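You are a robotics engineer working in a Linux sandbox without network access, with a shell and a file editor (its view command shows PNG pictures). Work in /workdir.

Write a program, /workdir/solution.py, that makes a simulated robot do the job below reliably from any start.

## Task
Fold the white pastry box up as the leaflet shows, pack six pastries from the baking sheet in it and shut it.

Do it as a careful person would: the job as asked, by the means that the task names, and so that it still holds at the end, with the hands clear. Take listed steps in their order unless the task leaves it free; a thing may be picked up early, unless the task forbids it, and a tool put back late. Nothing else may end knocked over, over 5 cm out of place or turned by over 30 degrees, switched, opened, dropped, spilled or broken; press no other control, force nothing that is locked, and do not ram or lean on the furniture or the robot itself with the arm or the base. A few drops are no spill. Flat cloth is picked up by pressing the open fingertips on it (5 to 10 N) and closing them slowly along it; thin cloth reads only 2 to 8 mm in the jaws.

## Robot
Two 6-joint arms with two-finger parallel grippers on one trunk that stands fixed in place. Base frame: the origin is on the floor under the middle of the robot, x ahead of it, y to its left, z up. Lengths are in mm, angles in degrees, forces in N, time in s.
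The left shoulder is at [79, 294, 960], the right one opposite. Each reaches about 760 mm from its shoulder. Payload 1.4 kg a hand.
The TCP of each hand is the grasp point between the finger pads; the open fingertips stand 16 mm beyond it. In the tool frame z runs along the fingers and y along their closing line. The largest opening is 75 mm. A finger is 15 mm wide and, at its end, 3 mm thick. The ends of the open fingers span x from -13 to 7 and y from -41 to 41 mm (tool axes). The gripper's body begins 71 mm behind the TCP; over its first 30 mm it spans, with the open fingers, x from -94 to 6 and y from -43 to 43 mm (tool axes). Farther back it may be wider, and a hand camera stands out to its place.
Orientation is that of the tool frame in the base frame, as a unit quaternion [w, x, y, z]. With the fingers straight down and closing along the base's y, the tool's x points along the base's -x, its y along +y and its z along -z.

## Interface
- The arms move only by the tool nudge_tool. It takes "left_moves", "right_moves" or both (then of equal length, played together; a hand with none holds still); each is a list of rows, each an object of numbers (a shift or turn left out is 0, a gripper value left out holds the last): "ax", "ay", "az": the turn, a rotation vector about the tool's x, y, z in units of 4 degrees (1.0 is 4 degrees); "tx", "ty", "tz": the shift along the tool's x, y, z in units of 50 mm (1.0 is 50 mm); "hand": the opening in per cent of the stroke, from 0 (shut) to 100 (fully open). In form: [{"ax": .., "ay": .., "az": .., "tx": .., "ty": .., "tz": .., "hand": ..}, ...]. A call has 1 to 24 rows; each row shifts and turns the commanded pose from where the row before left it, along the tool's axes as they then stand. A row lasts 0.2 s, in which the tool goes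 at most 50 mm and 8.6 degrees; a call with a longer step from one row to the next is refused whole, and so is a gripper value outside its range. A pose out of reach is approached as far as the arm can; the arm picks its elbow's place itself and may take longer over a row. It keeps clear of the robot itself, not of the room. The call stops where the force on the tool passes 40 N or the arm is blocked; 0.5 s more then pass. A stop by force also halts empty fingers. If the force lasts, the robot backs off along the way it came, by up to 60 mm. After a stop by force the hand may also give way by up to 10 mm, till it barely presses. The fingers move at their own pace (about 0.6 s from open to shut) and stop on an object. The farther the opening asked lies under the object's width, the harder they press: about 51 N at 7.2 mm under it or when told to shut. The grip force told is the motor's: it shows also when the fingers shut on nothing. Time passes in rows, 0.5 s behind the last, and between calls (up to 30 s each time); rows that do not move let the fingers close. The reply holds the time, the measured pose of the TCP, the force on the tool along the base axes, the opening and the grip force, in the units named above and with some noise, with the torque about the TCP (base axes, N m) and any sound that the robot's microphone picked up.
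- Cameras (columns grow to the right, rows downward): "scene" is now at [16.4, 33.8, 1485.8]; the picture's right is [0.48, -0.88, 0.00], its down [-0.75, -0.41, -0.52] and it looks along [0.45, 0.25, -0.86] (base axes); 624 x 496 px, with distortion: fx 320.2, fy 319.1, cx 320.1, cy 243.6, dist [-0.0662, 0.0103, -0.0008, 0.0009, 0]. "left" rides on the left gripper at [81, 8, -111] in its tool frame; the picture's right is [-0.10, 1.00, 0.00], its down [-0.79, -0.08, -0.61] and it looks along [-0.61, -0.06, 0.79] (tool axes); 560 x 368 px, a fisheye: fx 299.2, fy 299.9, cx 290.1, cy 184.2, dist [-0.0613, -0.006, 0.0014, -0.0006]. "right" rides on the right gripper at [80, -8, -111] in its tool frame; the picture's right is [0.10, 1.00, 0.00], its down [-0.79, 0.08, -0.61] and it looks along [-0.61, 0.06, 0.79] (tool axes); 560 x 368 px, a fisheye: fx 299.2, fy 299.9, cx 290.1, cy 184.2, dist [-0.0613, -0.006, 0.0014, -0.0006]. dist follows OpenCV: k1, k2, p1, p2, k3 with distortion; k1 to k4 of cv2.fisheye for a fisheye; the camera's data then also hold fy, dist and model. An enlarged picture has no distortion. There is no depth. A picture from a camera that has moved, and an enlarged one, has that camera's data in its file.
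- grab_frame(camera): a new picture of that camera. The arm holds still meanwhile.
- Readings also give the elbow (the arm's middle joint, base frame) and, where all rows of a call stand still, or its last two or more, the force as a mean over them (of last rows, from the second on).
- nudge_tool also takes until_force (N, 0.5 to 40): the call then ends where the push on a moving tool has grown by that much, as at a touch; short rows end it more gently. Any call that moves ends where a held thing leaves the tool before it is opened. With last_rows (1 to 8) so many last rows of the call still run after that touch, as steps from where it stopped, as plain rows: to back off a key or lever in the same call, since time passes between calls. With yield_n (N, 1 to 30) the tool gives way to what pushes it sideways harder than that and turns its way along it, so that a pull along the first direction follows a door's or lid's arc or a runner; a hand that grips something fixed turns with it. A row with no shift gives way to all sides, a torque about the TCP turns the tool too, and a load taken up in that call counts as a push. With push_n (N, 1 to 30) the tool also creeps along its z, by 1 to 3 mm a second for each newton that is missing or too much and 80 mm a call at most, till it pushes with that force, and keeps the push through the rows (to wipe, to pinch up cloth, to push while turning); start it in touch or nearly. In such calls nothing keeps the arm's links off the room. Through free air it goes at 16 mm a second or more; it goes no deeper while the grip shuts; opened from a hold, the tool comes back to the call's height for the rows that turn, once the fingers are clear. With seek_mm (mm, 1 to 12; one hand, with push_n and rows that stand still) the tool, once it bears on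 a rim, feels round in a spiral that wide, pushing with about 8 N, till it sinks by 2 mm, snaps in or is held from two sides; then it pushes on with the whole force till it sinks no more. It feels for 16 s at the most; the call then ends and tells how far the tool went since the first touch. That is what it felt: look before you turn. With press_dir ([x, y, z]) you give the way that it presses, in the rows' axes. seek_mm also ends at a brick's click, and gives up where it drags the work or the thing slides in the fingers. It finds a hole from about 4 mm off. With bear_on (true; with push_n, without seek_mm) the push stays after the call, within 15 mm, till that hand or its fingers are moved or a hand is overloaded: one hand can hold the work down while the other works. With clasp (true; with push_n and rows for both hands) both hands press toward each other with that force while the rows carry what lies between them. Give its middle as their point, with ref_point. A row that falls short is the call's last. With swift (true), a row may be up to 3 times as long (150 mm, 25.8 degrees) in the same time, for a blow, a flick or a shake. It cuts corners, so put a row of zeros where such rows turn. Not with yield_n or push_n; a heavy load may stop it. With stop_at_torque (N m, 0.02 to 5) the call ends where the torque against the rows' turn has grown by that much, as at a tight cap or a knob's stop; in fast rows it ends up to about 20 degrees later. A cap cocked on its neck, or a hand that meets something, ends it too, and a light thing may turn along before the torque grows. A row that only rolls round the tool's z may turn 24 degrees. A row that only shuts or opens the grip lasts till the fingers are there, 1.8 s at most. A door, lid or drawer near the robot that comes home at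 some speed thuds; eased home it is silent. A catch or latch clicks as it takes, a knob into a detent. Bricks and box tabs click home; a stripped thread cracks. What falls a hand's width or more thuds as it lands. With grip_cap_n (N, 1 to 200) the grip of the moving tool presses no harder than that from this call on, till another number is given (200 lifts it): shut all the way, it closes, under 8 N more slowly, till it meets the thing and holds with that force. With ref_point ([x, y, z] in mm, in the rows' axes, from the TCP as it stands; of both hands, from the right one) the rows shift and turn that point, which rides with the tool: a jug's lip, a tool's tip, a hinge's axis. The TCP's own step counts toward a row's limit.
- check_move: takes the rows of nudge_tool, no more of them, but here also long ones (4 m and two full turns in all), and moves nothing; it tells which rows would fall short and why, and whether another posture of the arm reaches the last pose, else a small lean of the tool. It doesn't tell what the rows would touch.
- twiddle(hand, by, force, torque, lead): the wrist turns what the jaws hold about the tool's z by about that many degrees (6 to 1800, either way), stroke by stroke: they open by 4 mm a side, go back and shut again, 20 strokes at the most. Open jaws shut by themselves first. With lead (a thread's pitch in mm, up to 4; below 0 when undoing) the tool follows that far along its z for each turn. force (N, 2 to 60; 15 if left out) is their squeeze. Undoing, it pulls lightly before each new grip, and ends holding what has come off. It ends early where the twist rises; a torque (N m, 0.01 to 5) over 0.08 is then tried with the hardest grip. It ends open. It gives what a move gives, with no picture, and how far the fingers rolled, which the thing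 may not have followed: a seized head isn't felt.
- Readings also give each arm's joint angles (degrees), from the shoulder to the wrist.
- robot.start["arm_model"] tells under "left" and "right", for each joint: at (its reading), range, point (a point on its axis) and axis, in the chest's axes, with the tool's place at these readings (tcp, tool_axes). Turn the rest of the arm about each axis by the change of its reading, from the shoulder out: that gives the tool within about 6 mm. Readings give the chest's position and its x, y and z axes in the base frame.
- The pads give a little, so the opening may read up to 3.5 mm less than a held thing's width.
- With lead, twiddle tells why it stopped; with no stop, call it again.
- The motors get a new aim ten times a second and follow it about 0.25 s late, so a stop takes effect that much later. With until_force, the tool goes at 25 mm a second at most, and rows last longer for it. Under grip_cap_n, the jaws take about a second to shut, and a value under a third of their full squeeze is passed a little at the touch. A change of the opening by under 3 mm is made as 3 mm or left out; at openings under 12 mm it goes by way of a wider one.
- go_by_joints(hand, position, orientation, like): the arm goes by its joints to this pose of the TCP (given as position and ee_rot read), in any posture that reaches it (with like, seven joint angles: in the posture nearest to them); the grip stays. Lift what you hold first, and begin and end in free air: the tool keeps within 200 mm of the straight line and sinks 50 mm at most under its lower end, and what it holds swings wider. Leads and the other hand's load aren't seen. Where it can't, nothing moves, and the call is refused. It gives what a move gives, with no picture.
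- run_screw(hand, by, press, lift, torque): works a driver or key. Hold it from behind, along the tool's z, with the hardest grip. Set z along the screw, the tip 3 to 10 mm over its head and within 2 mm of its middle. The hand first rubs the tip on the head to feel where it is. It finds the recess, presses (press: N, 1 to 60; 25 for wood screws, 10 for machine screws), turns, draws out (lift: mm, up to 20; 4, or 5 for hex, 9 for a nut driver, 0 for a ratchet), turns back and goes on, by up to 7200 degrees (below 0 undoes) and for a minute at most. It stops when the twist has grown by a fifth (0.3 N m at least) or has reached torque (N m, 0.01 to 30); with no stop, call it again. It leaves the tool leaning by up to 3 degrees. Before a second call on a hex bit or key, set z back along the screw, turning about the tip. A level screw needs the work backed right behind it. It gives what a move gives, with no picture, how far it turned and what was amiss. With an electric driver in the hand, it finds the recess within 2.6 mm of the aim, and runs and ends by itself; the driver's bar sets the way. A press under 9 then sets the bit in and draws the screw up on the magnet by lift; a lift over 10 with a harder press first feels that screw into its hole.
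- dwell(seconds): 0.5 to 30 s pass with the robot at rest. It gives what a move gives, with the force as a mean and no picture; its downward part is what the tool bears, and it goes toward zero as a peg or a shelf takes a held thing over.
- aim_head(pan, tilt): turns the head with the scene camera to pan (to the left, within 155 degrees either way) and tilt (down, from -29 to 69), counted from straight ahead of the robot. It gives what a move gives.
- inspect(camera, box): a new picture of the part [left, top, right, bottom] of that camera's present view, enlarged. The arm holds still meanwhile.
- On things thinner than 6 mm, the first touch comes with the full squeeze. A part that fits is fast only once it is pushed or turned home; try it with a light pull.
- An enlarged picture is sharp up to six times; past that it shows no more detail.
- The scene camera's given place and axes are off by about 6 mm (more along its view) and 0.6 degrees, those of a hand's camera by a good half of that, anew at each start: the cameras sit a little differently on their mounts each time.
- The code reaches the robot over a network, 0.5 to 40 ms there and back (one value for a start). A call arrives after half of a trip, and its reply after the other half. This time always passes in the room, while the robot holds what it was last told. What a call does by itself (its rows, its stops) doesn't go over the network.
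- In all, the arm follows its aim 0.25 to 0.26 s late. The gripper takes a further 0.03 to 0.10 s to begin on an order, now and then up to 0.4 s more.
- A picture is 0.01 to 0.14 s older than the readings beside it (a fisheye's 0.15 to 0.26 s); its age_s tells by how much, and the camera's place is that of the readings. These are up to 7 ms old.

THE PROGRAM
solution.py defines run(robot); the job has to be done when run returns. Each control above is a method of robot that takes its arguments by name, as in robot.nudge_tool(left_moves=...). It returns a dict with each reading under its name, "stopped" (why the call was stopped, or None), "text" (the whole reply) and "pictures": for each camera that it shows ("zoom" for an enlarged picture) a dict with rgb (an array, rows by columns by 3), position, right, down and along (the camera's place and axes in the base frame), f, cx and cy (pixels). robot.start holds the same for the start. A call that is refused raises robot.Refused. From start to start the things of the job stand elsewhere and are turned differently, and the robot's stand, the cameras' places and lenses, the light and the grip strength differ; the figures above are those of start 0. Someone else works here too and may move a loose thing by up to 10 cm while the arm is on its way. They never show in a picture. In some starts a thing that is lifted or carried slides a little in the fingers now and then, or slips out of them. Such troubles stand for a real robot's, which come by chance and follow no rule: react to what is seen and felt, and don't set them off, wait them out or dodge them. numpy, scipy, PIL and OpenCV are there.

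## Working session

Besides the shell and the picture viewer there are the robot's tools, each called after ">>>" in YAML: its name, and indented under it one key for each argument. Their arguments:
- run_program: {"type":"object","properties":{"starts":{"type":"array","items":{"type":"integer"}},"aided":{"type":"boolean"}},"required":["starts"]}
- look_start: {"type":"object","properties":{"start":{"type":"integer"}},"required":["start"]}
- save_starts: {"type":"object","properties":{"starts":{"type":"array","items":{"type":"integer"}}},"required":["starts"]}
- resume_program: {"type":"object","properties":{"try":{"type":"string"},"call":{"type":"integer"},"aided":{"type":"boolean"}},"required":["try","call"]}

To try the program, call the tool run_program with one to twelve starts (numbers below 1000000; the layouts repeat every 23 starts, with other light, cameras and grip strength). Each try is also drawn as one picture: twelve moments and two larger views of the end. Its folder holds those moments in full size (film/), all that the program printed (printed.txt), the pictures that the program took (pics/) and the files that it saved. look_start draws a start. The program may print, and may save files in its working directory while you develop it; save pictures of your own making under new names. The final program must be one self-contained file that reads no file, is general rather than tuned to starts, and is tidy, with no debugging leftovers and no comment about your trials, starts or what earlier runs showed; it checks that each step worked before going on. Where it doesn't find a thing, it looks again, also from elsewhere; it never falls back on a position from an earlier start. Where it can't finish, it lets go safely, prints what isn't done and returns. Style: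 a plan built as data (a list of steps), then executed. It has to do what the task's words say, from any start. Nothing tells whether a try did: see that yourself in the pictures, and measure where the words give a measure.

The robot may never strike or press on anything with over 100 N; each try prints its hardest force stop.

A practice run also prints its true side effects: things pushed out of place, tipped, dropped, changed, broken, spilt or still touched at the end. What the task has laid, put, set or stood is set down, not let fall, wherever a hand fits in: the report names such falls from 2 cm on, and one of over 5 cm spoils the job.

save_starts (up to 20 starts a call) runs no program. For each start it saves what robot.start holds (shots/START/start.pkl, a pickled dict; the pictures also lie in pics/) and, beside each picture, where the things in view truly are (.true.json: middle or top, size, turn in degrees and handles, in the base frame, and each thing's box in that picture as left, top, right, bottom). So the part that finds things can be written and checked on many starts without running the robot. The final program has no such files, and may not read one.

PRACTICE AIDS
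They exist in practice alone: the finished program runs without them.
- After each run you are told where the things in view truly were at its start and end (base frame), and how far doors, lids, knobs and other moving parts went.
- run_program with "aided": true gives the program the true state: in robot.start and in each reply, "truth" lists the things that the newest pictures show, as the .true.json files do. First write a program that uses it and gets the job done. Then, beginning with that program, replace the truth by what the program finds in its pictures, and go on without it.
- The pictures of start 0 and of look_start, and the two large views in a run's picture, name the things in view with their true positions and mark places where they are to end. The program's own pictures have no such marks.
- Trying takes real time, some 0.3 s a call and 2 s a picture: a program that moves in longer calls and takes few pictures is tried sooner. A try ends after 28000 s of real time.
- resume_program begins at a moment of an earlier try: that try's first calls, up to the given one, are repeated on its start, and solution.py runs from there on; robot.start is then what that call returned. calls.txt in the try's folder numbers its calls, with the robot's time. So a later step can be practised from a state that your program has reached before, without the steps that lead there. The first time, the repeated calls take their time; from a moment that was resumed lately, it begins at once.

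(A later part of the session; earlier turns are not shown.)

```bash
cd /workdir; cat src/f_hands.py
```

```text
# ---------------------------------------------------------------- moves of the hands

WALL_HEIGHT, FLAP_LENGTH = 43.1, 35.1
SIDES = ("left side", "right side")
PRISED = 18                 # from this angle on the fingers get round a side
UPRIGHT = 89
PASTRY_GRIP = 4
ROLLED = {"front wall": 89, "wall top": 80, "inner wall": 100}


def finger(side, gap):
    return TIP + Y * side * gap / 2


def above(aim, height=HOVER):
    return aim.idle().shifted(Z * max(height - aim.point[2], 0))


def arc(first, last, step):
    return np.linspace(first, last, 2 + int(abs(last - first) / step))


@dataclass
class Grasp:
    """Where and how the fingers pinch a panel."""
    name: str
    length: float
    side: int
    along: float = 0.0
    slant: float = 0.0
    depth: float = 14.0

    def aim(self, box, fold, push=0.0, moment=0.0):
        crease = box.crease(self.name).slid(self.along)
        inward = crease.axis * np.sin(np.radians(self.slant)) - crease.way(fold) * np.cos(np.radians(self.slant))
        return Aim(crease.point(fold, self.length), frame(inward, self.side * crease.way(fold + 90)), 0,
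                   TIP - Z * self.depth, -Z * push, crease.axis * moment)

    def entry(self, box, fold):
        """The open fingers astride the edge of the panel as it now stands."""
        angle, crease = box.fold(self.name), box.crease(self.name).slid(self.along)
        aside = self.depth * np.tan(np.radians(fold - angle))
        point = crease.point(angle, self.length) + crease.way(fold + 90) * aside / 2
        return replace(self.aim(box, fold), point=point, gap=22 + abs(aside))


class Hands:
    """What the hands do with the box; `box` is its state as last seen or as expected since."""

    def __init__(self, body, eyes):
        self.body, self.eyes = body, eyes
        self.left, self.right = body.arms
        self.box = None
        self.doubts = {}            # the range of each fold that may have changed since the last look
        self.pastries = []
        self.kept = 0.585           # the share of a long bend that a crease keeps

    def look(self):
        self.body.park(*self.body.arms)
        self.box = self.eyes.find(self.box, self.doubts)
        self.doubts, self.pastries = {}, self.eyes.pastries()
        self.body.things = self.box.cloud()

    def check_unmoved(self):
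        if self.eyes.glance(self.box, self.doubts) is None:
            raise Failed("the box has been moved")

    def doubt(self, name, low, high):
        self.doubts = {**self.doubts, name: (max(low, -3), high)}

    def expect(self, changes):
        self.box = self.box.folded(changes)
        self.body.things = self.box.cloud()

    def approach(self, goals):
        self.body.travel(goals)
        self.check_unmoved()

    def let_go(self):
        """Take all force off, open the hands and draw them back."""
        for arm in self.body.arms:
            if arm.pose()[0][2] < TABLE + 170:
                arm.adopt()
                loose = replace(arm.here(), gap=min(arm.gap + 24, STROKE))
                with suppress(Failed):
                    self.body.insist(arm, loose.shifted(Z), rest=3, grip_cap_n=25)
                    self.body.insist(arm, loose.back(45), pace=15)

    def press(self, arm, aim):
        """Come down gently on the aim's point and take up its force."""
        self.body.go(arm, aim.idle().shifted(Z * 9))
        self.body.go(arm, aim.idle(), aim, pace=6)

    def unpress(self, arm):
        """Take the force off where the hand now is, then lift it."""
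        self.body.insist(arm, replace(arm.aim.idle(), point=arm.pose(arm.aim.at)[0] + Z * 2), pace=15)
        self.body.go(arm, arm.over(arm.aim, TABLE + 70))

    def hold(self, arm, spots, others, force=9, leans=(30, 40, 50)):
        """Press the box on the table with the shut fingers, clear of the other hand's aims."""
        def aims(option):
            lean, swing, roll, spot = option
            point = self.box.at(*spot, CARD)
            away = turn(Z * swing) @ unit((point - arm.points[0]) * vec(1, 1, 0))
            axes = frame(away * np.sin(np.radians(lean)) - Z * np.cos(np.radians(lean)), cross(Z, away)) @ turn(Z * roll)
            corners = TIP + np.array([(x, y, 0) for x in (-5, 6) for y in (-2.5, 2.5)])
            aim = Aim(point, axes, 0, corners[np.argmin(corners @ axes[2])], -Z * force)
            return [above(aim, TABLE + 70), aim]

        option = arm.best(product(leans, (0, 25, -25, 70, -70), (0, 180, 90, -90), spots), aims, others, self.box.cloud())
        over, aim = aims(option)
        self.approach({arm: over})
        self.press(arm, aim)
        log('  hold', option, arm.miss(), 'F', arm.push())  #D

    def pinch(self, entry, held, grip=25):
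        """Go in along the fingers and shut them on the card."""
        arm = self.left
        self.body.go(arm, entry.back(30), entry, pace=20)
        self.body.go(arm, replace(entry, gap=0), rest=1, grip_cap_n=grip)
        self.body.go(arm, replace(held, gap=0), rest=2, pace=8)
        log('  pinch', arm.gap, arm.miss(), arm.push())  #D
        if not self.body.grips(arm, 1.2, 6):
            raise Failed("the fingers missed the card")

    def release(self, aim, gap=40, back=45):
        self.body.go(self.left, aim)
        self.body.go(self.left, *[replace(aim, gap=gap)] * 3, aim.back(back, gap=gap))

    def take(self, names, length, folds, then, depth=14.0, things=None):
        """Pinch one of the panels by its edge, at one of the angles, so that the aims of then(grasp) are in reach."""
        box, width = self.box, 42 if length == WALL_HEIGHT else 25

        def aims(option):
            grasp, fold = option
            entry = grasp.entry(box, fold)
            return [entry.back(30), entry, grasp.aim(box, fold)] + then(grasp)

        options = [(Grasp(name, length, side, along, slant, depth), fold)
                   for fold, slant, along, name, side in product(folds, (0, 20, -20, 35, -35), (0, width, -width), names, (1, -1))
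                   if -12 < fold - box.fold(name) < 38]
        grasp, fold = option = self.left.best(options, aims, things=things)
        log('  take', option)  #D
        over, entry, held = aims(option)[:3]
        self.approach({self.left: self.left.over(over, TABLE + 75)})
        self.doubt(grasp.name, box.fold(grasp.name) - 12, max(box.fold(grasp.name) + 12, 75))
        self.pinch(entry, held)
        self.expect({grasp.name: fold})
        return grasp

    def swing(self, grasp, to, push=3, moment=0.0):
        """Fold the pinched panel to that angle."""
        self.body.go(self.left, *[grasp.aim(self.box, fold, push, moment) for fold in arc(self.box.fold(grasp.name), to, 15)[1:]], pace=20)
        self.expect({grasp.name: to})

    def carry_toward(self, goal):
        """Slide the box by a side toward that pose, as far as one grasp allows."""
        route, before = self.eyes.room.route(self.box, goal), self.box
        walls = [name for name in SIDES if before.fold(name) >= PRISED]
        folds = (UPRIGHT,) if max(map(before.fold, walls)) > 60 else (35, 45, 55, 65, 75)
        for share, carried in product((1, 0.7, 0.45, 0.25), (UPRIGHT, 70) if len(folds) > 1 else folds):
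            poses = route[:int(np.ceil(share * len(route)))]
            with suppress(OutOfReach):
                grasp = self.take(walls, WALL_HEIGHT, folds, lambda grasp: [grasp.aim(pose, carried) for pose in [before] + poses],
                                  things=before.cloud(*SIDES))
                break
        else:
            raise OutOfReach("the left hand cannot slide the box")
        self.swing(grasp, carried, 1)
        self.body.go(self.left, *[grasp.aim(pose, carried) for pose in poses], pace=20)
        self.box = poses[-1]
        self.expect({grasp.name: max(before.fold(grasp.name), 0.52 * carried)})
        self.release(grasp.aim(self.box, carried))

    def lever(self, name, force=17):
        """Prise a side up by its edge while the other fingertip holds the card down behind its crease."""
        arm, angle = self.left, self.box.fold(name)
        flat = angle < 5
        back = 8.5 if flat else min(40, STROKE - 7 - WALL_HEIGHT * np.cos(np.radians(angle)))
        crease = self.box.crease(name)
        anchor = crease.origin - back * crease.out + Z * (CARD / 2)

        def reach(fold):
            edge = crease.point(fold, WALL_HEIGHT) - anchor
            return np.hypot(edge @ crease.out, edge[2]), np.arctan2(edge[2], edge @ crease.out)

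        span, rise = reach(angle)
        height = span * np.sin(rise + (np.arcsin(CARD / span) if flat else 0))
        stroke = [(np.degrees(rise - np.arcsin(height / span)), np.sqrt(span ** 2 - height ** 2))
                  for span, rise in map(reach, np.arange(angle, 91, 5))]
        stroke = [(lean, gap) for lean, gap in stroke if lean <= (34 if flat else 40)]
        (first, opening), (last, _) = stroke[0], stroke[-1]
        wide = min(STROKE, opening + 9)

        def aim(option, lean, gap, spread, push, pull=0.0):
            along, side = option
            axes = turn(crease.axis * lean) @ frame(-Z, side * crease.out)
            return Aim(anchor + Z + along * crease.axis, axes, gap, finger(-side, spread), -push * (Z + pull * crease.out))

        toward = -np.sign(crease.axis @ (crease.origin - arm.points[0]))
        options = [(toward * along, side) for along in (25, 0, -25, 50, -50) for side in (1, -1)
                   if lookup(self.eyes.room.free, crease.slid(toward * along).point(0, WALL_HEIGHT + 10)) > 12
                   and lookup(self.eyes.room.inside, anchor + toward * along * crease.axis) > 25]
        option = arm.best(options, lambda option: [aim(option, lean, wide, wide, force) for lean in (first - 1, last)],
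                          things=self.box.cloud(*family(name)))
        self.approach({arm: above(aim(option, first - 1, wide, wide, 0), TABLE + 70)})
        self.doubt(name, angle - 5, angle + 35)
        self.press(arm, aim(option, first - 1, wide, wide, force))
        self.body.insist(arm, aim(option, first, opening - 9, opening, force, 0.25), rest=2, grip_cap_n=15 if flat else 9)
        log('  lever', option, angle, 'gap', arm.gap, 'exp', opening, arm.miss())  #D
        tight = np.clip(opening - arm.gap, -3, 6) + (6 if flat else 2.5)
        self.body.go(arm, *[aim(option, lean, gap - tight, gap, force, 0.25) for lean, gap in stroke[1::2] + stroke[-1:]], pace=20)
        self.body.wait(2)
        self.body.insist(arm, aim(option, last, STROKE, STROKE, 0.6 * force), pace=15)
        self.body.go(arm, aim(option, last, STROKE, STROKE, 0), pace=15, rest=1)
        self.expect({name: angle + 12})

    def bend_side(self, name, to):
        """Bend a side well past upright and keep it there a while, so that it springs back less far."""
        rest = self.kept * to
        grasp = self.take([name], WALL_HEIGHT, (UPRIGHT, 75, 65, 55, 45, 35),
                          lambda grasp: [grasp.aim(self.box, to, 4), grasp.aim(self.box, rest)], things=self.box.cloud(*family(name)))
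        self.doubt(name, 15, 115)
        self.swing(grasp, to, 4)
        log('    bent', to, self.left.miss(), turn_of(self.left.pose()[1] @ self.left.aim.axes.T))  #D
        self.body.wait(10)
        self.swing(grasp, rest + 2, 2)
        self.release(grasp.aim(self.box, rest + 2))

    def bend_ear(self, name, to):
        """Pinch an ear from above and roll the hand about its crease, while the other hand holds the blank."""
        arm, angle, rest = self.left, self.box.fold(name), self.kept * to + 3
        upright = self.box.folded({PANELS[name].parent: UPRIGHT})
        spot = (143 if "right" in name else -143, 104 if "back" in name else -105, CARD / 2)

        def aim(side, fold, gap=0):
            box = upright.folded({name: fold})
            return Aim(box.on(name, spot), frame(-Z, side * box.crease(name).way(fold + 90)), gap, TIP - vec(7, 0, 11))

        def roll(side, first, last):
            return [aim(side, fold) for fold in arc(first, last, 14)]

        side = arm.best([1, -1], lambda way: [aim(way, angle).back(35)] + roll(way, angle, to)[::2] + [aim(way, to)])
        entry = replace(aim(side, angle, 26), point=self.box.on(name, spot))
        path = arm.swing_to(entry.back(35), self.body.things) + roll(side, angle, to)
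        self.hold(self.right, [(u, v) for v in (-140, -155) for u in (0, -45, 45, -80, 80)], path)
        self.body.travel({arm: entry.back(35)})
        self.doubt(name, angle - 10, 120)
        self.doubt(PANELS[name].parent, 78, 100)
        self.pinch(entry, aim(side, angle))
        self.body.go(arm, *roll(side, angle, to), pace=20)
        log('    bent', to, arm.miss(), turn_of(arm.pose()[1] @ arm.aim.axes.T))  #D
        self.body.wait(10)
        self.body.go(arm, *roll(side, to, rest), pace=20)
        self.release(aim(side, rest), 24, 35)
        self.expect({name: rest - 3})
        self.body.park(arm)
        self.unpress(self.right)

    def tip_up(self, name, to, seconds, push=7):
        """Hold the box by a side and tip it onto its flat front or back wall, so that the table folds that wall."""
        arm, box, crease = self.left, self.box, self.box.crease(name)

        def grasp(option):
            slant, wall = option
            way = np.sign(box.crease(wall).axis @ crease.out)
            side = 1 if Grasp(wall, WALL_HEIGHT, 1).aim(box, UPRIGHT).axes[:, 0] @ crease.out < 0 else -1
            return Grasp(wall, WALL_HEIGHT, side, way * 20.7, way * slant, 25)

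        def tipped(option, angle, force=push):
            return grasp(option).aim(box, UPRIGHT).turned(crease.origin, -crease.axis * angle, force=-Z * force)

        def aims(option):
            entry = replace(grasp(option).entry(box, UPRIGHT), gap=26)
            return [entry.back(40), entry, tipped(option, 0, 0)] + [tipped(option, angle) for angle in np.linspace(0, to, 7)]

        option = arm.best(product((38, 42, 34), SIDES[:1]), aims)
        over, entry, held, *path = aims(option)
        log('  tip', option)  #D
        self.approach({arm: above(over, TABLE + 90)})
        self.body.go(arm, over)
        self.doubt(name, box.fold(name) - 5, 0.8 * to)
        self.doubt(option[1], 78, 100)
        self.pinch(entry, held, grip=200)
        self.body.go(arm, *path, pace=14)
        self.body.wait(seconds)
        down = ((0.82, 5), (0.66, 3), (0.44, 0), (0.22, 0), (0, 0))
        self.body.go(arm, *[tipped(option, share * to, force) for share, force in down], pace=14)
        self.release(held, 30, 40)
        self.expect({name: 0.56 * to if seconds > 5 else 0.36 * to})

    def roll_over(self):
        """Push the inner wall over with one fingertip, squeeze it against the front wall and press its tabs home."""
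        arm, box = self.right, self.box
        crease, now = box.crease("front wall"), [box.fold(name) for name in ROLLED]
        stages = [(75, 3, 2, 15, 1.5), (88, 10, 8, 15, 3.5), (89, 25, 13, 17, 5), (90, 44, 13, 20, 6), (90, 62, 15, 23, 7.5),
                  (90, 80, 18, 23, 10), (90, 92, 26, 20, 12), (90, 94, 42, 16, 11), (90, 92, 62, 8, 6), (90, 90, 90, 0, 2)]
        stages = [(*now, 15, 0)] + [(*np.maximum(stage[:3], now), *stage[3:]) for stage in stages]

        def aim(option, front, top, inner, tilt, force):
            lean, u, side = option
            folded = box.folded(dict(zip(ROLLED, (front, top, inner))))
            point, way = folded.on("inner wall", (u, -153, 0)), crease.way(front + top + inner + 90)
            axes = turn(-crease.axis * tilt) @ turn(box.axes[:, 1] * lean) @ frame(-Z, -side * crease.out)
            gap = 62 if top < 85 else (CARD / 2 + (crease.origin - point) @ crease.out) / np.cos(np.radians(tilt)) + 8 * (inner < 30)
            return Aim(point, axes, gap, finger(side, gap) + X * (6 if axes[2, 0] < 0 else -5), force * (way if top < 70 else -Z))

        def aims(option):
            path = [aim(option, *stage) for stage in stages]
            near = path[0].shifted(-22 * crease.way(sum(now) + 90) * vec(1, 1, 0.3))
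            return [near.shifted(Z * 50), near] + path

        option = arm.best(product((-20, -30, -40), (0, -25, -55), (1, -1)), lambda option: aims(option)[::2],
                          things=box.cloud(*ROLLED, "left front ear", "right front ear"))
        log('  roll', option)  #D
        path = aims(option)
        self.hold(self.left, [(u, 35) for u in (0, 30, -30)], path, 18, (12, 20))
        self.body.travel({arm: path[0]})
        self.doubts = {**self.doubts, "front wall": (40, 100), "wall top": (-3, 105), "inner wall": (-3, 115)}
        self.body.go(arm, *path[1:3], pace=15, grip_cap_n=25)
        gain = 1.0
        for aim in path[3:]:
            self.body.insist(arm, replace(aim, force=aim.force * gain), pace=8)
            log('    gain', gain, 'miss', arm.miss() @ box.axes, 'F', arm.push() @ box.axes, 'gap', arm.gap, aim.gap, spy(self, 'fw wt iw'))  #D
            if aim.gap == 62:
                gain = np.clip(0.5 * gain + 0.5 * (arm.push() @ unit(aim.force)) / np.linalg.norm(aim.force), 0.6, 1.8)
        self.body.insist(arm, replace(arm.aim, gap=0), rest=3, grip_cap_n=200)
        log('    squeezed', arm.gap, spy(self, 'fw wt iw'))  #D
        pressing = replace(arm.here(), force=-Z * 20)
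        for grip in (25, 14, 10):
            self.body.insist(arm, pressing, rest=3, grip_cap_n=grip, pace=12)
            log('    pressed', grip, arm.gap, arm.miss(), spy(self, 'fw wt iw'))  #D
            if "click" in self.body.reply["text"]:
                break
        self.body.insist(arm, pressing.idle(), pace=12)
        self.body.go(arm, *[replace(pressing.idle(), gap=30)] * 3, pressing.idle().back(60, gap=30))
        self.expect(ROLLED)
        self.body.park(arm)
        self.unpress(self.left)

    def bend_flap(self, name, to, moment):
        """Pinch a flap of the raised lid, lay the lid on the table and bend the flap well over."""
        arm, box, rest = self.left, self.box, self.kept * to
        flat = box.folded({"back wall": 0, "lid": 0})
        folds = [fold for fold in (25, 36) if fold > box.fold(name) - 5] or [box.fold(name)]
        grasp = self.take([name], FLAP_LENGTH, folds, lambda grasp: [grasp.aim(flat, fold, 8, moment) for fold in (60, min(to, 105), to - 7)],
                          12, flat.cloud(name, "lid"))
        start, raised = self.box.fold(name), box.fold("back wall")
        self.doubt(name, box.fold(name) - 10, rest + 25)
        self.doubt("back wall", raised - 12, raised + 8)
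        self.body.go(arm, *[grasp.aim(flat.folded({"back wall": raised * (1 - share)}), start + (70 - start) * share, 6 * share, moment * share)
                            for share in (0.33, 0.67, 1)], pace=20, grip_cap_n=200)
        self.box = flat.folded({name: 70})
        self.swing(grasp, to, 8, moment)
        log('    bent', to, arm.miss() @ box.axes, arm.push() @ box.axes)  #D
        self.body.wait(10)
        self.swing(grasp, rest + 3, 2)
        self.box = box
        self.expect({name: rest})
        self.release(grasp.aim(self.box, rest))

    def move_pastry(self, source, target):
        """Take the pastry at one place and set it down at the other, with either hand."""
        others = [place for place in self.pastries if np.linalg.norm(place - source) > 1]
        rim = np.array([PASTRY_RADIUS * vec(np.cos(a), np.sin(a), 0) + Z * z for a in np.arange(12) * np.pi / 6 for z in (0, 9)])
        things = np.vstack([self.box.cloud()] + [place + rim for place in others])

        def aim(arm, point, lean, swing, gap):
            """The fingers close across the way they lean, their lower corners just over the pastry's foot."""
            axes = downward(arm.bearing(point) + swing, lean)
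            at = vec(-1, 0, 10)
            corner = (TIP + X * 6 - at) @ axes[2]
            return Aim(point + Z * (3.5 - PASTRY_HEIGHT / 2 - corner), axes, gap, at)

        def picking(arm, point, lean, swing):
            down = aim(arm, point, lean, swing, 68)
            return [down.back(60), down, down.shifted(Z * 47)]

        def placing(arm, lean, swing):
            down = aim(arm, target + Z * 2, lean, swing, 50)
            return [down.shifted(Z * 46), down, down.back(55)]

        def ways(arm, lean):
            swings = (0, 20, -20, 40, -40, 65, -65)
            return (arm.best(swings, lambda swing: picking(arm, source, lean, swing), things=things),
                    arm.best(swings, lambda swing: placing(arm, lean, swing), things=things))

        choices = []
        for lean, arm in product((15, 24, 32, 40), (self.right, self.left)):
            trial = copy(arm)
            with suppress(OutOfReach):
                choices.append((ways(trial, lean), trial.tightest, arm, lean))
                if trial.tightest > 8:
                    break
        if not choices:
            raise OutOfReach("no hand reaches both the pastry and its place in the box")
        (swing, turned), margin, arm, lean = max(choices, key=lambda choice: choice[1])
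        arm.tightest = margin
        log('  pastry', arm.name, lean, swing, turned, margin, source, self.box.local(target))  #D
        self.approach({arm: picking(arm, source, lean, swing)[0]})
        self.body.go(arm, arm.aim, rest=1)
        source = self.eyes.pastry_near(arm, source)
        _, down, up = picking(arm, source, lean, swing)
        drift = self.body.guide(arm, down.back(28), np.zeros(3), np.eye(3), 1, 20)
        drift = self.body.guide(arm, down, drift, np.eye(3))
        log('    at', source, arm.miss() - drift * 0, drift)  #D
        self.body.go(arm, down.shifted(drift, gap=0), rest=3, grip_cap_n=PASTRY_GRIP)
        log('    grip', arm.gap, self.body.reply[arm.name + '_gripper_force'])  #D
        if not self.body.grips(arm, 28, 52):
            raise Failed("the fingers missed the pastry")
        self.body.go(arm, up.shifted(drift, gap=0), pace=15)
        over, down, away = (replace(aim, gap=0) for aim in placing(arm, lean, turned))
        self.body.travel({arm: over})
        try:
            self.check_unmoved()
        except Failed:
            self.body.travel({arm: replace(up, gap=0)})
            self.body.go(arm, up.shifted(-Z * 44, gap=0), pace=12)
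            raise
        drift = self.body.guide(arm, over, np.zeros(3), np.eye(3))
        self.body.go(arm, down.shifted(drift), pace=10)
        gap = min(arm.gap + 11, 56)
        log('    set', arm.gap, arm.miss() + drift, arm.push())  #D
        self.body.go(arm, down.shifted(drift, gap=gap), rest=3)
        self.body.go(arm, away.shifted(drift, gap=gap), pace=15)

    def lid_tool(self, tilt, lean):
        """Tool axes that close across the lid's crease, the fingers pointing back by tilt and to the left by lean."""
        crease = self.box.crease("back wall")
        return turn(crease.axis * tilt) @ turn(crease.out * lean) @ frame(-Z, crease.out)

    def raise_lid(self):
        """Swing the lid over by its flap with one fingertip while the other hand holds the front wall."""
        left, right, box = self.left, self.right, self.box
        crease, flap = box.crease("back wall"), box.fold("lid flap")
        back, plane, now = crease.out, np.array([crease.out, Z]), (box.fold("back wall"), box.fold("lid"))
        stages = [(28, 3, 28), (44, 7, 28), (60, 10, 28), (76, 11, 28), (88, 14, 32), (90, 28, 38), (90, 43, 44), (90, 57, 46)]
        stages = [(wall, max(lid, now[1]), tilt) for wall, lid, tilt in stages if wall > min(now[0] + 4, 87)]

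        def clamp(option):
            aim = Aim(box.at(option[1], -73.3, 28), self.lid_tool(0, option[0]), 26)
            return [aim.back(45), aim]

        def lift(wall, lid, tilt):
            shape = box.folded({"back wall": wall, "lid": lid, "lid flap": flap + 2})
            point, normal = shape.on("lid flap", (70, 278, 0)), shape.crease("lid flap").way(flap + 92)
            lever = cross(crease.axis, point - shape.crease("lid" if wall > 80 else "back wall").origin) @ normal
            return Aim(point, self.lid_tool(-tilt, min(0, 1.2 * (tilt - 38))), 0, TIP - Y * 2, normal * 160 / lever)

        over, held = clamp(right.best(product((-35, -25, -45), (-60, -40, -78)), clamp, things=box.on("left side", FACES["left side"])))
        first = lift(*now, 28)
        near = first.idle().shifted(-18 * unit(first.force))
        left.best([near], lambda near: [near] + [lift(*stage) for stage in stages])
        self.approach({right: above(over, TABLE + 100), left: left.over(near.shifted(back * 10), near.point[2] + 45)})
        self.doubts = {**self.doubts, "back wall": (now[0] - 5, 98), "lid": (now[1] - 5, 100), "lid flap": (flap - 15, 100)}
        self.body.go(right, over, held, pace=20)
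        self.body.go(right, replace(held, gap=0), rest=1, grip_cap_n=40)
        self.body.go(right, replace(held, gap=0, force=-4 * Z), pace=10)
        drift = self.body.guide(left, near, np.zeros(3), plane, pace=20)
        for stage in stages:
            drift = self.body.guide(left, lift(*stage), drift, plane, 1 + 2 * (stage == stages[-1]))
            log('    raised', vec(*stage), left.miss() @ box.axes, spy(self, 'bw l lf'))  #D
            if stage[0] == 88:
                away = held.back(20).shifted(Z * 12)
                self.body.go(right, held, held, held, away, away.shifted(Z * 20 - back * 90))
        self.expect({"back wall": 90, "lid": 57})

    def tuck(self):
        """Take the lid over with one fingertip and push its flap in with the other, while the left hand backs the box."""
        left, right, box = self.left, self.right, self.box
        hinge, back = box.crease("lid"), box.axes[:, 1]
        bending = [(63, 44, 38, 0), (66, 42, 27, 0), (66, 29, 27, 0.4), (66, 19, 27, 1), (66, 9, 27, 2.6),
                   (67, -7, 27, 7.5), (73, -6, 25, 8), (79, -5, 24, 8)]

        def astride(option, lid, ahead, depth, push=0.0, down=1.2):
            """The front fingertip is that far ahead of the lid's edge and under its face; the rear one lies on the lid."""
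            lean, u = option
            point = box.folded({"lid": lid}).on("lid", (u, 263 + ahead, depth))
            axes = self.lid_tool(np.degrees(np.arcsin(depth / STROKE)) + lid - 90, lean)
            weight = down * hinge.way(lid + 90)
            return Aim(point, axes, STROKE, finger(-1, STROKE) + X * 5, weight - push * hinge.way(lid), cross(STROKE * axes[:, 1] / 1000, weight))

        def taking(option, lid, down=0.0):
            return astride(option, lid, 15, 64, 0, down)

        def aims(option):
            return [taking(option, 57).shifted(Z * 25 - back * 25), taking(option, 57), astride(option, 91, 2, -4, 0, 12)] + [
                astride(option, *stage) for stage in bending]

        def backing(tilt, force):
            axes = turn(-hinge.axis * tilt) @ frame(-Z, cross(-Z, back))
            return Aim(box.at(option[1], 78, 33), axes, 50, TIP - X * 4, -force * (back + 0.3 * Z))

        def backs(tilt):
            return [backing(tilt, 0).shifted(Z * 70 + back * 30), backing(tilt, 0).shifted(back * 20), backing(tilt, 16)]

        option = right.best(product((-25, -30, -35, -40), (-50, -40)), aims)
        stop = left.best([42, 35, 50], backs, aims(option)[1:])
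        log('  tuck', option, stop, right.margin(aims(option)))  #D
        lid = self.lid_angle(57)
        self.body.travel({right: aims(option)[0]})
        drift = self.body.guide(right, taking(option, lid - 4), np.zeros(3), np.array([back, Z]))
        self.body.go(right, taking(option, lid + 1).shifted(drift), pace=8)
        self.body.move({right: [taking(option, lid + 1, 1.2).shifted(drift)], left: [left.aim.idle().shifted(Z * 10)]}, pace=6)
        self.body.go(left, left.aim.shifted(Z * 30 + back * 60), pace=20)
        log('    handed', spy(self, 'bw l lf'))  #D
        self.body.travel({left: backs(stop)[0]})
        self.body.go(left, backs(stop)[1], backing(stop, 0.5), pace=15)
        lower = 0.0
        for stage in bending:
            aim, way = astride(option, *stage), hinge.way(stage[0] + 90)
            self.body.persist({right: [aim.shifted(drift - lower * way)], left: [backing(stop, max(0.5, aim.force @ back))]},
                              pace=1.3 if 0.5 < stage[3] < 3 else 8, grip_cap_n=200)
            miss = right.pose(aim.at)[0] + lower * way - aim.point
            drift = drift - 0.7 * (miss - (miss @ hinge.axis) * hinge.axis if stage[3] < 1 else (miss @ way) * way)
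            log('    bend', vec(*stage), 'miss', vec(miss @ hinge.way(stage[0]), miss @ way), 'F', right.push() @ box.axes, spy(self, 'bw l lf'))  #D
            if stage == bending[0]:
                lower = (hinge.origin - right.pose(finger(1, STROKE) + X * 5)[0]) @ hinge.way(self.lid_angle(stage[0]) + 90) - CARD / 2
                lower = np.clip(lower, -4, 7)
                log('    lower', lower)  #D
        drift = drift - lower * way
        self.body.persist({right: [astride(option, 80, 0, 23, 0, 2).shifted(drift)], left: [backing(stop, 0.5)]}, pace=8)
        for stage in ((82, 2, 7, 0, 2), (86, 2, 2, 0, 4), (90, 2, -3, 0, 8)):
            self.body.insist(right, astride(option, *stage).shifted(drift), pace=6)
            log('    home', stage[0], right.push() @ box.axes, spy(self, 'bw l lf'))  #D
        self.body.insist(left, backing(stop, 4), pace=8)
        self.body.wait(10)
        self.body.insist(left, backing(stop, 0), pace=8)
        self.body.go(left, *backs(stop)[1::-1], pace=15)
        self.expect({"back wall": 88, "lid": 94, "lid flap": 85})
        self.unpress(right)

    def lid_angle(self, expected):
        shape = self.box.folded({"back wall": 90, "lid": expected})
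        seen = self.eyes.glance(shape, {"lid": (expected - 12, expected + 12), "lid flap": (45, 85)})
        return expected if seen is None else seen.fold("lid") + seen.fold("back wall") - 90
```

```bash
cd /workdir; cat src/g_plan.py src/c_box.py
```

```text
# ---------------------------------------------------------------- the job

PLACES = [(u, v) for v in (36, -24) for u in (58, 0, -58)]


class Job(Hands):
    """The steps of the job. Each is one attempt, made on the state that the last look gave."""

    def __init__(self, body, eyes):
        super().__init__(body, eyes)
        self.bends = {}             # how far each crease was last bent
        self.calibrated = False

    def find_blank(self):
        self.body.park(*self.body.arms)
        self.box = self.eyes.calibrate(self.eyes.survey())
        self.calibrated = True

    def prise_either(self):
        margins = {name: self.rehearse(Job.lever, (name,), self.box) for name in SIDES}
        self.lever(max(SIDES, key=lambda name: min(margins[name], 6) + (self.box.fold(name) > 5) + margins[name] / 100))

    def overbend(self, name, rest, most):
        """How far to bend the crease for it to come to rest at that angle."""
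        if name in self.bends and self.box.fold(name) > 0.45 * self.bends[name]:
            to = self.bends[name] * rest / self.box.fold(name)
        else:
            to = rest / self.kept
        self.bends = {**self.bends, name: min(to, most)}
        return self.bends[name]

    def fold_side(self, name):
        first = next((side for side in SIDES if side in self.bends and self.box.fold(side) > 55), None)
        if first:
            self.kept = np.clip(self.box.fold(first) / self.bends[first], 0.45, 0.75)
        self.bend_side(name, self.overbend(name, UPRIGHT if first else 77, 165))

    def fold_ear(self, name):
        self.bend_ear(name, self.overbend(name, 88, 165))

    def fold_flap(self, name, rest, moment):
        self.bend_flap(name, self.overbend(name, rest, 165), moment)

    def packed(self):
        """The pastries that lie well inside the box."""
        return [place for place in self.pastries if (np.abs(self.box.local(place)[:2] - (0, 8)) < (73, 46)).all()]

    def pack_one(self):
        packed = self.packed()
        loose = [place for place in self.pastries if not any(place is other for other in packed)]
        if not loose:
            raise Failed("no further pastry is to be seen")
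        source = min(loose, key=lambda place: np.linalg.norm(self.box.local(place)))
        spots = [(u + du, v + dv) for u, v in PLACES for du, dv in sorted(product((0, -5, 5, -10, 10), (0, -5, 5)), key=np.linalg.norm)]
        targets = [self.box.at(u, v, CARD + PASTRY_HEIGHT / 2) for u, v in spots]
        target = max(targets, key=lambda spot: min([np.linalg.norm((spot - place)[:2]) for place in packed] + [51]))
        self.move_pastry(source, target)

    def shut(self):
        self.raise_lid()
        self.tuck()

    def rehearse(self, action, arguments, box):
        """The least margin that the action would have with the box at that pose; below 0 where it cannot be done."""
        job = copy(self)
        job.body, job.eyes = Rehearsal(self.body), Foresight(self.eyes.room)
        job.left, job.right = job.body.arms
        job.pastries = [box.at(self.box.local(place)) if np.abs(self.box.local(place)).max() < 100 else place for place in self.pastries]
        job.box = box
        job.expect({})
        try:
            action(job, *arguments)
        except OutOfReach:
            return -1.0
        return min(arm.tightest for arm in job.body.arms)

    def pose_for(self, step):
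        """The pose nearest to the step's station that is clear of the other things and lets the hands do the step."""
        station, box = replace(step.station, folds=self.box.folds), self.box
        poses = [station.moved(change) for change in product(range(-45, 46, 15), range(-75, 121, 15), step.turns)]
        leeways = self.eyes.room.leeway(box, [(pose.x, pose.y, pose.yaw) for pose in poses])
        ranked = sorted([(station.apart(pose) + 6 * max(22 - leeway, 0), pose) for pose, leeway in zip(poses, leeways) if leeway > 6]
                        + [(station.apart(box) - step.slack, box)], key=lambda item: item[0])
        tried = []
        for _, pose in ranked:
            if pose is box or all(pose.apart(other) > 28 for _, other in tried if other is not box):
                tried.append((self.rehearse(step.action, step.arguments, pose) + 3 * (pose is box), pose))
                if tried[-1][0] >= step.margin or len(tried) >= 25:
                    break
        margin, pose = max(tried, key=lambda item: item[0])
        log('  pose', vec(pose.x, pose.y, pose.yaw), 'here' if pose is box else '', 'margin', margin, 'of', len(tried))  #D
        if margin < 2.1:
            raise OutOfReach("there is no place for the box at which the hands can do this")
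        return pose

    def attempt(self, step):
        for _ in range(6 if step.station else 0):
            pose = self.pose_for(step)
            if pose is self.box:
                break
            self.carry_toward(pose)
            self.look()
        step.action(self, *step.arguments)


@dataclass
class Step:
    text: str
    done: callable              # tells from the job's last look whether the step is done
    action: callable
    arguments: tuple = ()
    station: Box = None         # about where the box has to lie for it
    slack: float = 35           # how far off the box may be left
    turns: tuple = (0, -8, 8, -16, 16)
    margin: float = 7
    tries: int = 5


def stands(name, least):
    return lambda job: job.box.fold(name) >= least


def plan():
    across, along = Box(400, 290, -92), Box(395, 250, -3)
    steps = [Step("find the flat blank", lambda job: job.calibrated, Job.find_blank, tries=4),
             Step("prise a side up", lambda job: max(map(job.box.fold, SIDES)) >= PRISED, Job.prise_either, tries=10)]
    for name in SIDES:
        steps += [Step(f"prise the {name} up", stands(name, PRISED), Job.lever, (name,), across, 60, tries=10)]
    for name in SIDES:
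        steps += [Step(f"fold the {name} up", stands(name, 86), Job.fold_side, (name,), across, 45, tries=6)]
    for name in ("right back ear", "right front ear", "left back ear", "left front ear"):
        steps += [Step(f"fold the {name} in", stands(name, 81), Job.fold_ear, (name,), along, 60)]
    return steps + [
        Step("fold the front wall up", stands("front wall", 42), Job.tip_up, ("front wall", 91, 10), Box(420, 300, 0), turns=(0, -6, 6)),
        Step("roll the inner wall in till its tabs click", lambda job: sum(map(job.box.fold, ROLLED)) > 250, Job.roll_over, (),
             Box(420, 250, 15), 20),
        Step("raise the back wall and the lid", stands("back wall", 12), Job.tip_up, ("back wall", 48, 1), Box(420, 270, -7), turns=(0, -6, 6)),
        Step("fold the lid's flap in", stands("lid flap", 52), Job.fold_flap, ("lid flap", 59, 0.36), Box(460, 245, 15)),
        Step("fold the lid's right wing in", stands("right lid wing", 87), Job.fold_flap, ("right lid wing", 92, 0.25), Box(380, 350, -90),
             turns=(0, -10, 10, -20, -30)),
        Step("fold the lid's left wing in", stands("left lid wing", 87), Job.fold_flap, ("left lid wing", 92, 0.25), Box(380, 250, -90),
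             turns=(0, -10, 10, 20, 30)),
        Step("stand the back wall up", stands("back wall", 38), Job.tip_up, ("back wall", 91, 10), Box(420, 270, -7), turns=(0, -6, 6)),
        Step("pack six pastries", lambda job: len(job.packed()) >= 6, Job.pack_one, (), Box(385, 170, 15), 130, tries=16),
        Step("shut the lid", lambda job: job.box.fold("back wall") + job.box.fold("lid") > 176, Job.shut, (), Box(425, 240, 27), 15,
             margin=4),
    ]


def carry_out(job, step):
    """Look, and try the step till it is seen to be done."""
    seen = True
    for _ in range(step.tries):
        if seen and step.done(job):
            return True
        try:
            if seen:
                job.attempt(step)
        except Failed as reason:
            print(f"{step.text}: {reason}")
            log('FAILED', step.text, reason)  #D
            job.let_go()
        try:
            if job.calibrated:
                job.look()
            seen = True
        except Failed as reason:
            print(f"{step.text}: {reason}")
            log('BLIND', step.text, reason)  #D
            seen = False
    return seen and step.done(job)


def run(robot):
    body = Body(robot)
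    job, steps = Job(body, Eyes(body)), plan()
    for number, step in enumerate(steps):
        if not carry_out(job, step):
            print("Not done: " + "; ".join(later.text for later in steps[number:]))
            return
    print("The box is folded, packed and shut.")

# ---------------------------------------------------------------- the blank

CARD = 2.8


@dataclass
class Panel:
    parent: str
    hinge: np.ndarray       # a point of the crease in the flat blank
    outward: np.ndarray     # from the crease into this panel
    outline: np.ndarray


def blank_panels():
    def mirrored(points):
        return [(-u, v) for u, v in points[::-1]]

    def add(name, parent, hinge, outward, outline):
        panels[name] = Panel(parent, vec(*hinge, CARD / 2), vec(*outward, 0), np.array(outline, float))

    def middle(name, parent, hinge, way, half):
        add(name, parent, (0, hinge), (0, way), half + mirrored(half))

    def pair(name, parent, hinge, outward, outline):
        add("right " + name, parent.format("right"), hinge, outward, outline)
        add("left " + name, parent.format("left"), (-hinge[0], hinge[1]), (-outward[0], outward[1]), mirrored(outline))

    panels = {}
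    middle("base", None, 0, 0, [(101.5, -76.7), (101.5, 76.7)])
    pair("side", "base", (101.5, 0), (1, 0), [(101.5, -73.3), (144.6, -73.3), (144.6, 73.3), (101.5, 73.3)])
    pair("front ear", "{} side", (124, -73.3), (0, -1),
         [(105.3, -73.3), (105.3, -128.5), (133.5, -128.5), (143, -109), (143, -73.3)])
    pair("back ear", "{} side", (124, 73.3), (0, 1), [(105.3, 73.3), (143, 73.3), (143, 104), (133, 123.6), (105.3, 123.6)])
    middle("front wall", "base", -76.7, -1, [(103, -119.7), (103, -76.7)])
    middle("wall top", "front wall", -119.7, -1, [(99.2, -126.6), (99.2, -119.7)])
    middle("inner wall", "wall top", -126.6, -1,
           [(38, -166.8), (40, -169.7), (71, -169.7), (73, -166.8), (96.3, -166.8), (99, -126.6)])
    middle("back wall", "base", 76.7, 1, [(101.7, 76.7), (101.7, 119.9)])
    middle("lid", "back wall", 119.9, 1, [(97.4, 119.9), (97.4, 263)])
    pair("lid wing", "lid", (97.3, 191), (1, 0),
         [(97.3, 126.3), (104, 129), (112, 135.5), (120, 144), (126.5, 153.5), (132.5, 164.5), (132.5, 243), (97.3, 256)])
    middle("lid flap", "lid", 263, 1, [(93, 263), (81, 298)])
    return panels


PANELS = blank_panels()
SLOTS = [np.array([(u - 18.5, -72.3), (u - 18.5, -67.4), (u + 18.5, -67.4), (u + 18.5, -72.3)]) for u in (-56.4, 56.4)]


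def edge_samples(outline, step):
    """Points along a polygon's sides, with their normals to the right of the way round."""
    points, normals = [], []
    for a, b in zip(outline, np.roll(outline, -1, axis=0)):
        length = np.linalg.norm(b - a)
        count = max(1, int(length / step)) if length >= 6 else 0
        for share in (np.arange(count) + 0.5) / max(count, 1):
            points.append(a + (b - a) * (1.5 + share * (length - 3)) / length)
            normals.append(vec(b[1] - a[1], a[0] - b[0]) / length)
    return np.reshape(points, (-1, 2)), np.reshape(normals, (-1, 2))


def within(outline, points):
    """Which of the points lie inside the polygon."""
    inside = np.zeros(points.shape[:-1], bool)
    x, y = points[..., 0], points[..., 1]
    for (ax, ay), (bx, by) in zip(outline, np.roll(outline, -1, axis=0)):
        if ay != by:
            inside ^= ((ay > y) != (by > y)) & (x < ax + (y - ay) * (bx - ax) / (by - ay))
    return inside


def lifted(points, height):
    return np.column_stack([points, np.full(len(points), height)])


def blank_edges(step=5.0):
    """Samples of all edges of the flat blank: their panel's number, place, outward normal and whether the card is cut there."""
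    parts = []
    for number, outline in [*enumerate(panel.outline for panel in PANELS.values()), *((0, slot) for slot in SLOTS)]:
        points, normals = edge_samples(outline, step)
        joined = np.any([within(panel.outline, points + normals) for panel in PANELS.values()], axis=0)
        cut = ~joined | any(outline is slot for slot in SLOTS)
        parts.append((np.full(len(points), number), lifted(points, 0.0), lifted(normals, 0.0), cut))
    return [np.concatenate(column) for column in zip(*parts)]


def half_planes(outline, count=12):
    """The panel's convex hull as that many rows (a, b, c), with a u + b v + c <= 0 inside."""
    return np.resize(ConvexHull(outline).equations, (count, 3))


NAMES = list(PANELS)
EDGE_PANEL, EDGE_POINT, EDGE_NORMAL, EDGE_CUT = blank_edges()
BOUNDS = np.array([half_planes(panel.outline) for panel in PANELS.values()])


def family(name):
    """The panel and all that hang on it."""
    return [name] + [member for other, panel in PANELS.items() if panel.parent == name for member in family(other)]


def face_points(name, step=7.0):
    outline = PANELS[name].outline
    grid = np.stack(np.meshgrid(*map(np.arange, outline.min(0) + 1, outline.max(0), (step, step))), -1).reshape(-1, 2)
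    return lifted(np.vstack([grid[within(outline, grid)], edge_samples(outline, step)[0]]), CARD / 2)


FACES = {name: face_points(name) for name in PANELS}


@dataclass
class Crease:
    """A crease in the base frame; a panel at 0 degrees lies `out` from it and at 90 degrees `up`."""
    origin: np.ndarray
    out: np.ndarray
    up: np.ndarray

    @property
    def axis(self):
        return cross(self.out, self.up)

    def way(self, angle):
        return np.cos(np.radians(angle)) * self.out + np.sin(np.radians(angle)) * self.up

    def point(self, angle, radius):
        return self.origin + radius * self.way(angle)

    def slid(self, along):
        return replace(self, origin=self.origin + along * self.axis)


@dataclass
class Box:
    """Where the box lies and how far each crease is folded."""
    x: float
    y: float
    yaw: float
    folds: dict = field(default_factory=dict)

    @property
    def axes(self):
        return turn(Z * self.yaw)

    def at(self, u, v=None, w=0.0):
        """A point of the box frame in the base frame."""
        local = u if v is None else vec(u, v, w)
        return local @ self.axes.T + vec(self.x, self.y, TABLE)

    def local(self, points):
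        return (points - vec(self.x, self.y, TABLE)) @ self.axes

    def toward(self, other, share):
        return replace(self, x=self.x + (other.x - self.x) * share, y=self.y + (other.y - self.y) * share,
                       yaw=self.yaw + wrap(other.yaw - self.yaw) * share)

    def moved(self, change):
        return replace(self, x=self.x + change[0], y=self.y + change[1], yaw=wrap(self.yaw + change[2]))

    def apart(self, other):
        """About how far the rim of the base moves from this pose to the other."""
        return np.hypot(other.x - self.x, other.y - self.y) + 2.5 * abs(wrap(other.yaw - self.yaw))

    def folded(self, changes):
        return replace(self, folds={**self.folds, **changes})

    def placement(self, name):
        """The turn and shift that take a panel from the flat blank to its place in the base frame."""
        panel = PANELS[name]
        if panel.parent is None:
            return self.axes, vec(self.x, self.y, TABLE)
        axes, shift = self.placement(panel.parent)
        if not self.fold(name):
            return axes, shift
        fold = turn(cross(panel.outward, Z) * self.fold(name))
        return axes @ fold, shift + axes @ (panel.hinge - fold @ panel.hinge)

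    def placements(self):
        return map(np.array, zip(*map(self.placement, PANELS)))

    def crease(self, name):
        panel = PANELS[name]
        axes, shift = self.placement(panel.parent)
        return Crease(axes @ panel.hinge + shift, axes @ panel.outward, axes @ Z)

    def fold(self, name):
        return self.folds.get(name, 0.0)

    def on(self, name, points):
        """Points of a panel, given in the flat blank, in the base frame."""
        axes, shift = self.placement(name)
        return np.asarray(points, float) @ axes.T + shift

    def cloud(self, *left_out):
        """Points all over the panels that stand off the table."""
        points = np.vstack([self.on(name, FACES[name]) for name in PANELS if name not in left_out])
        return points[points[:, 2] > TABLE + 12]
```

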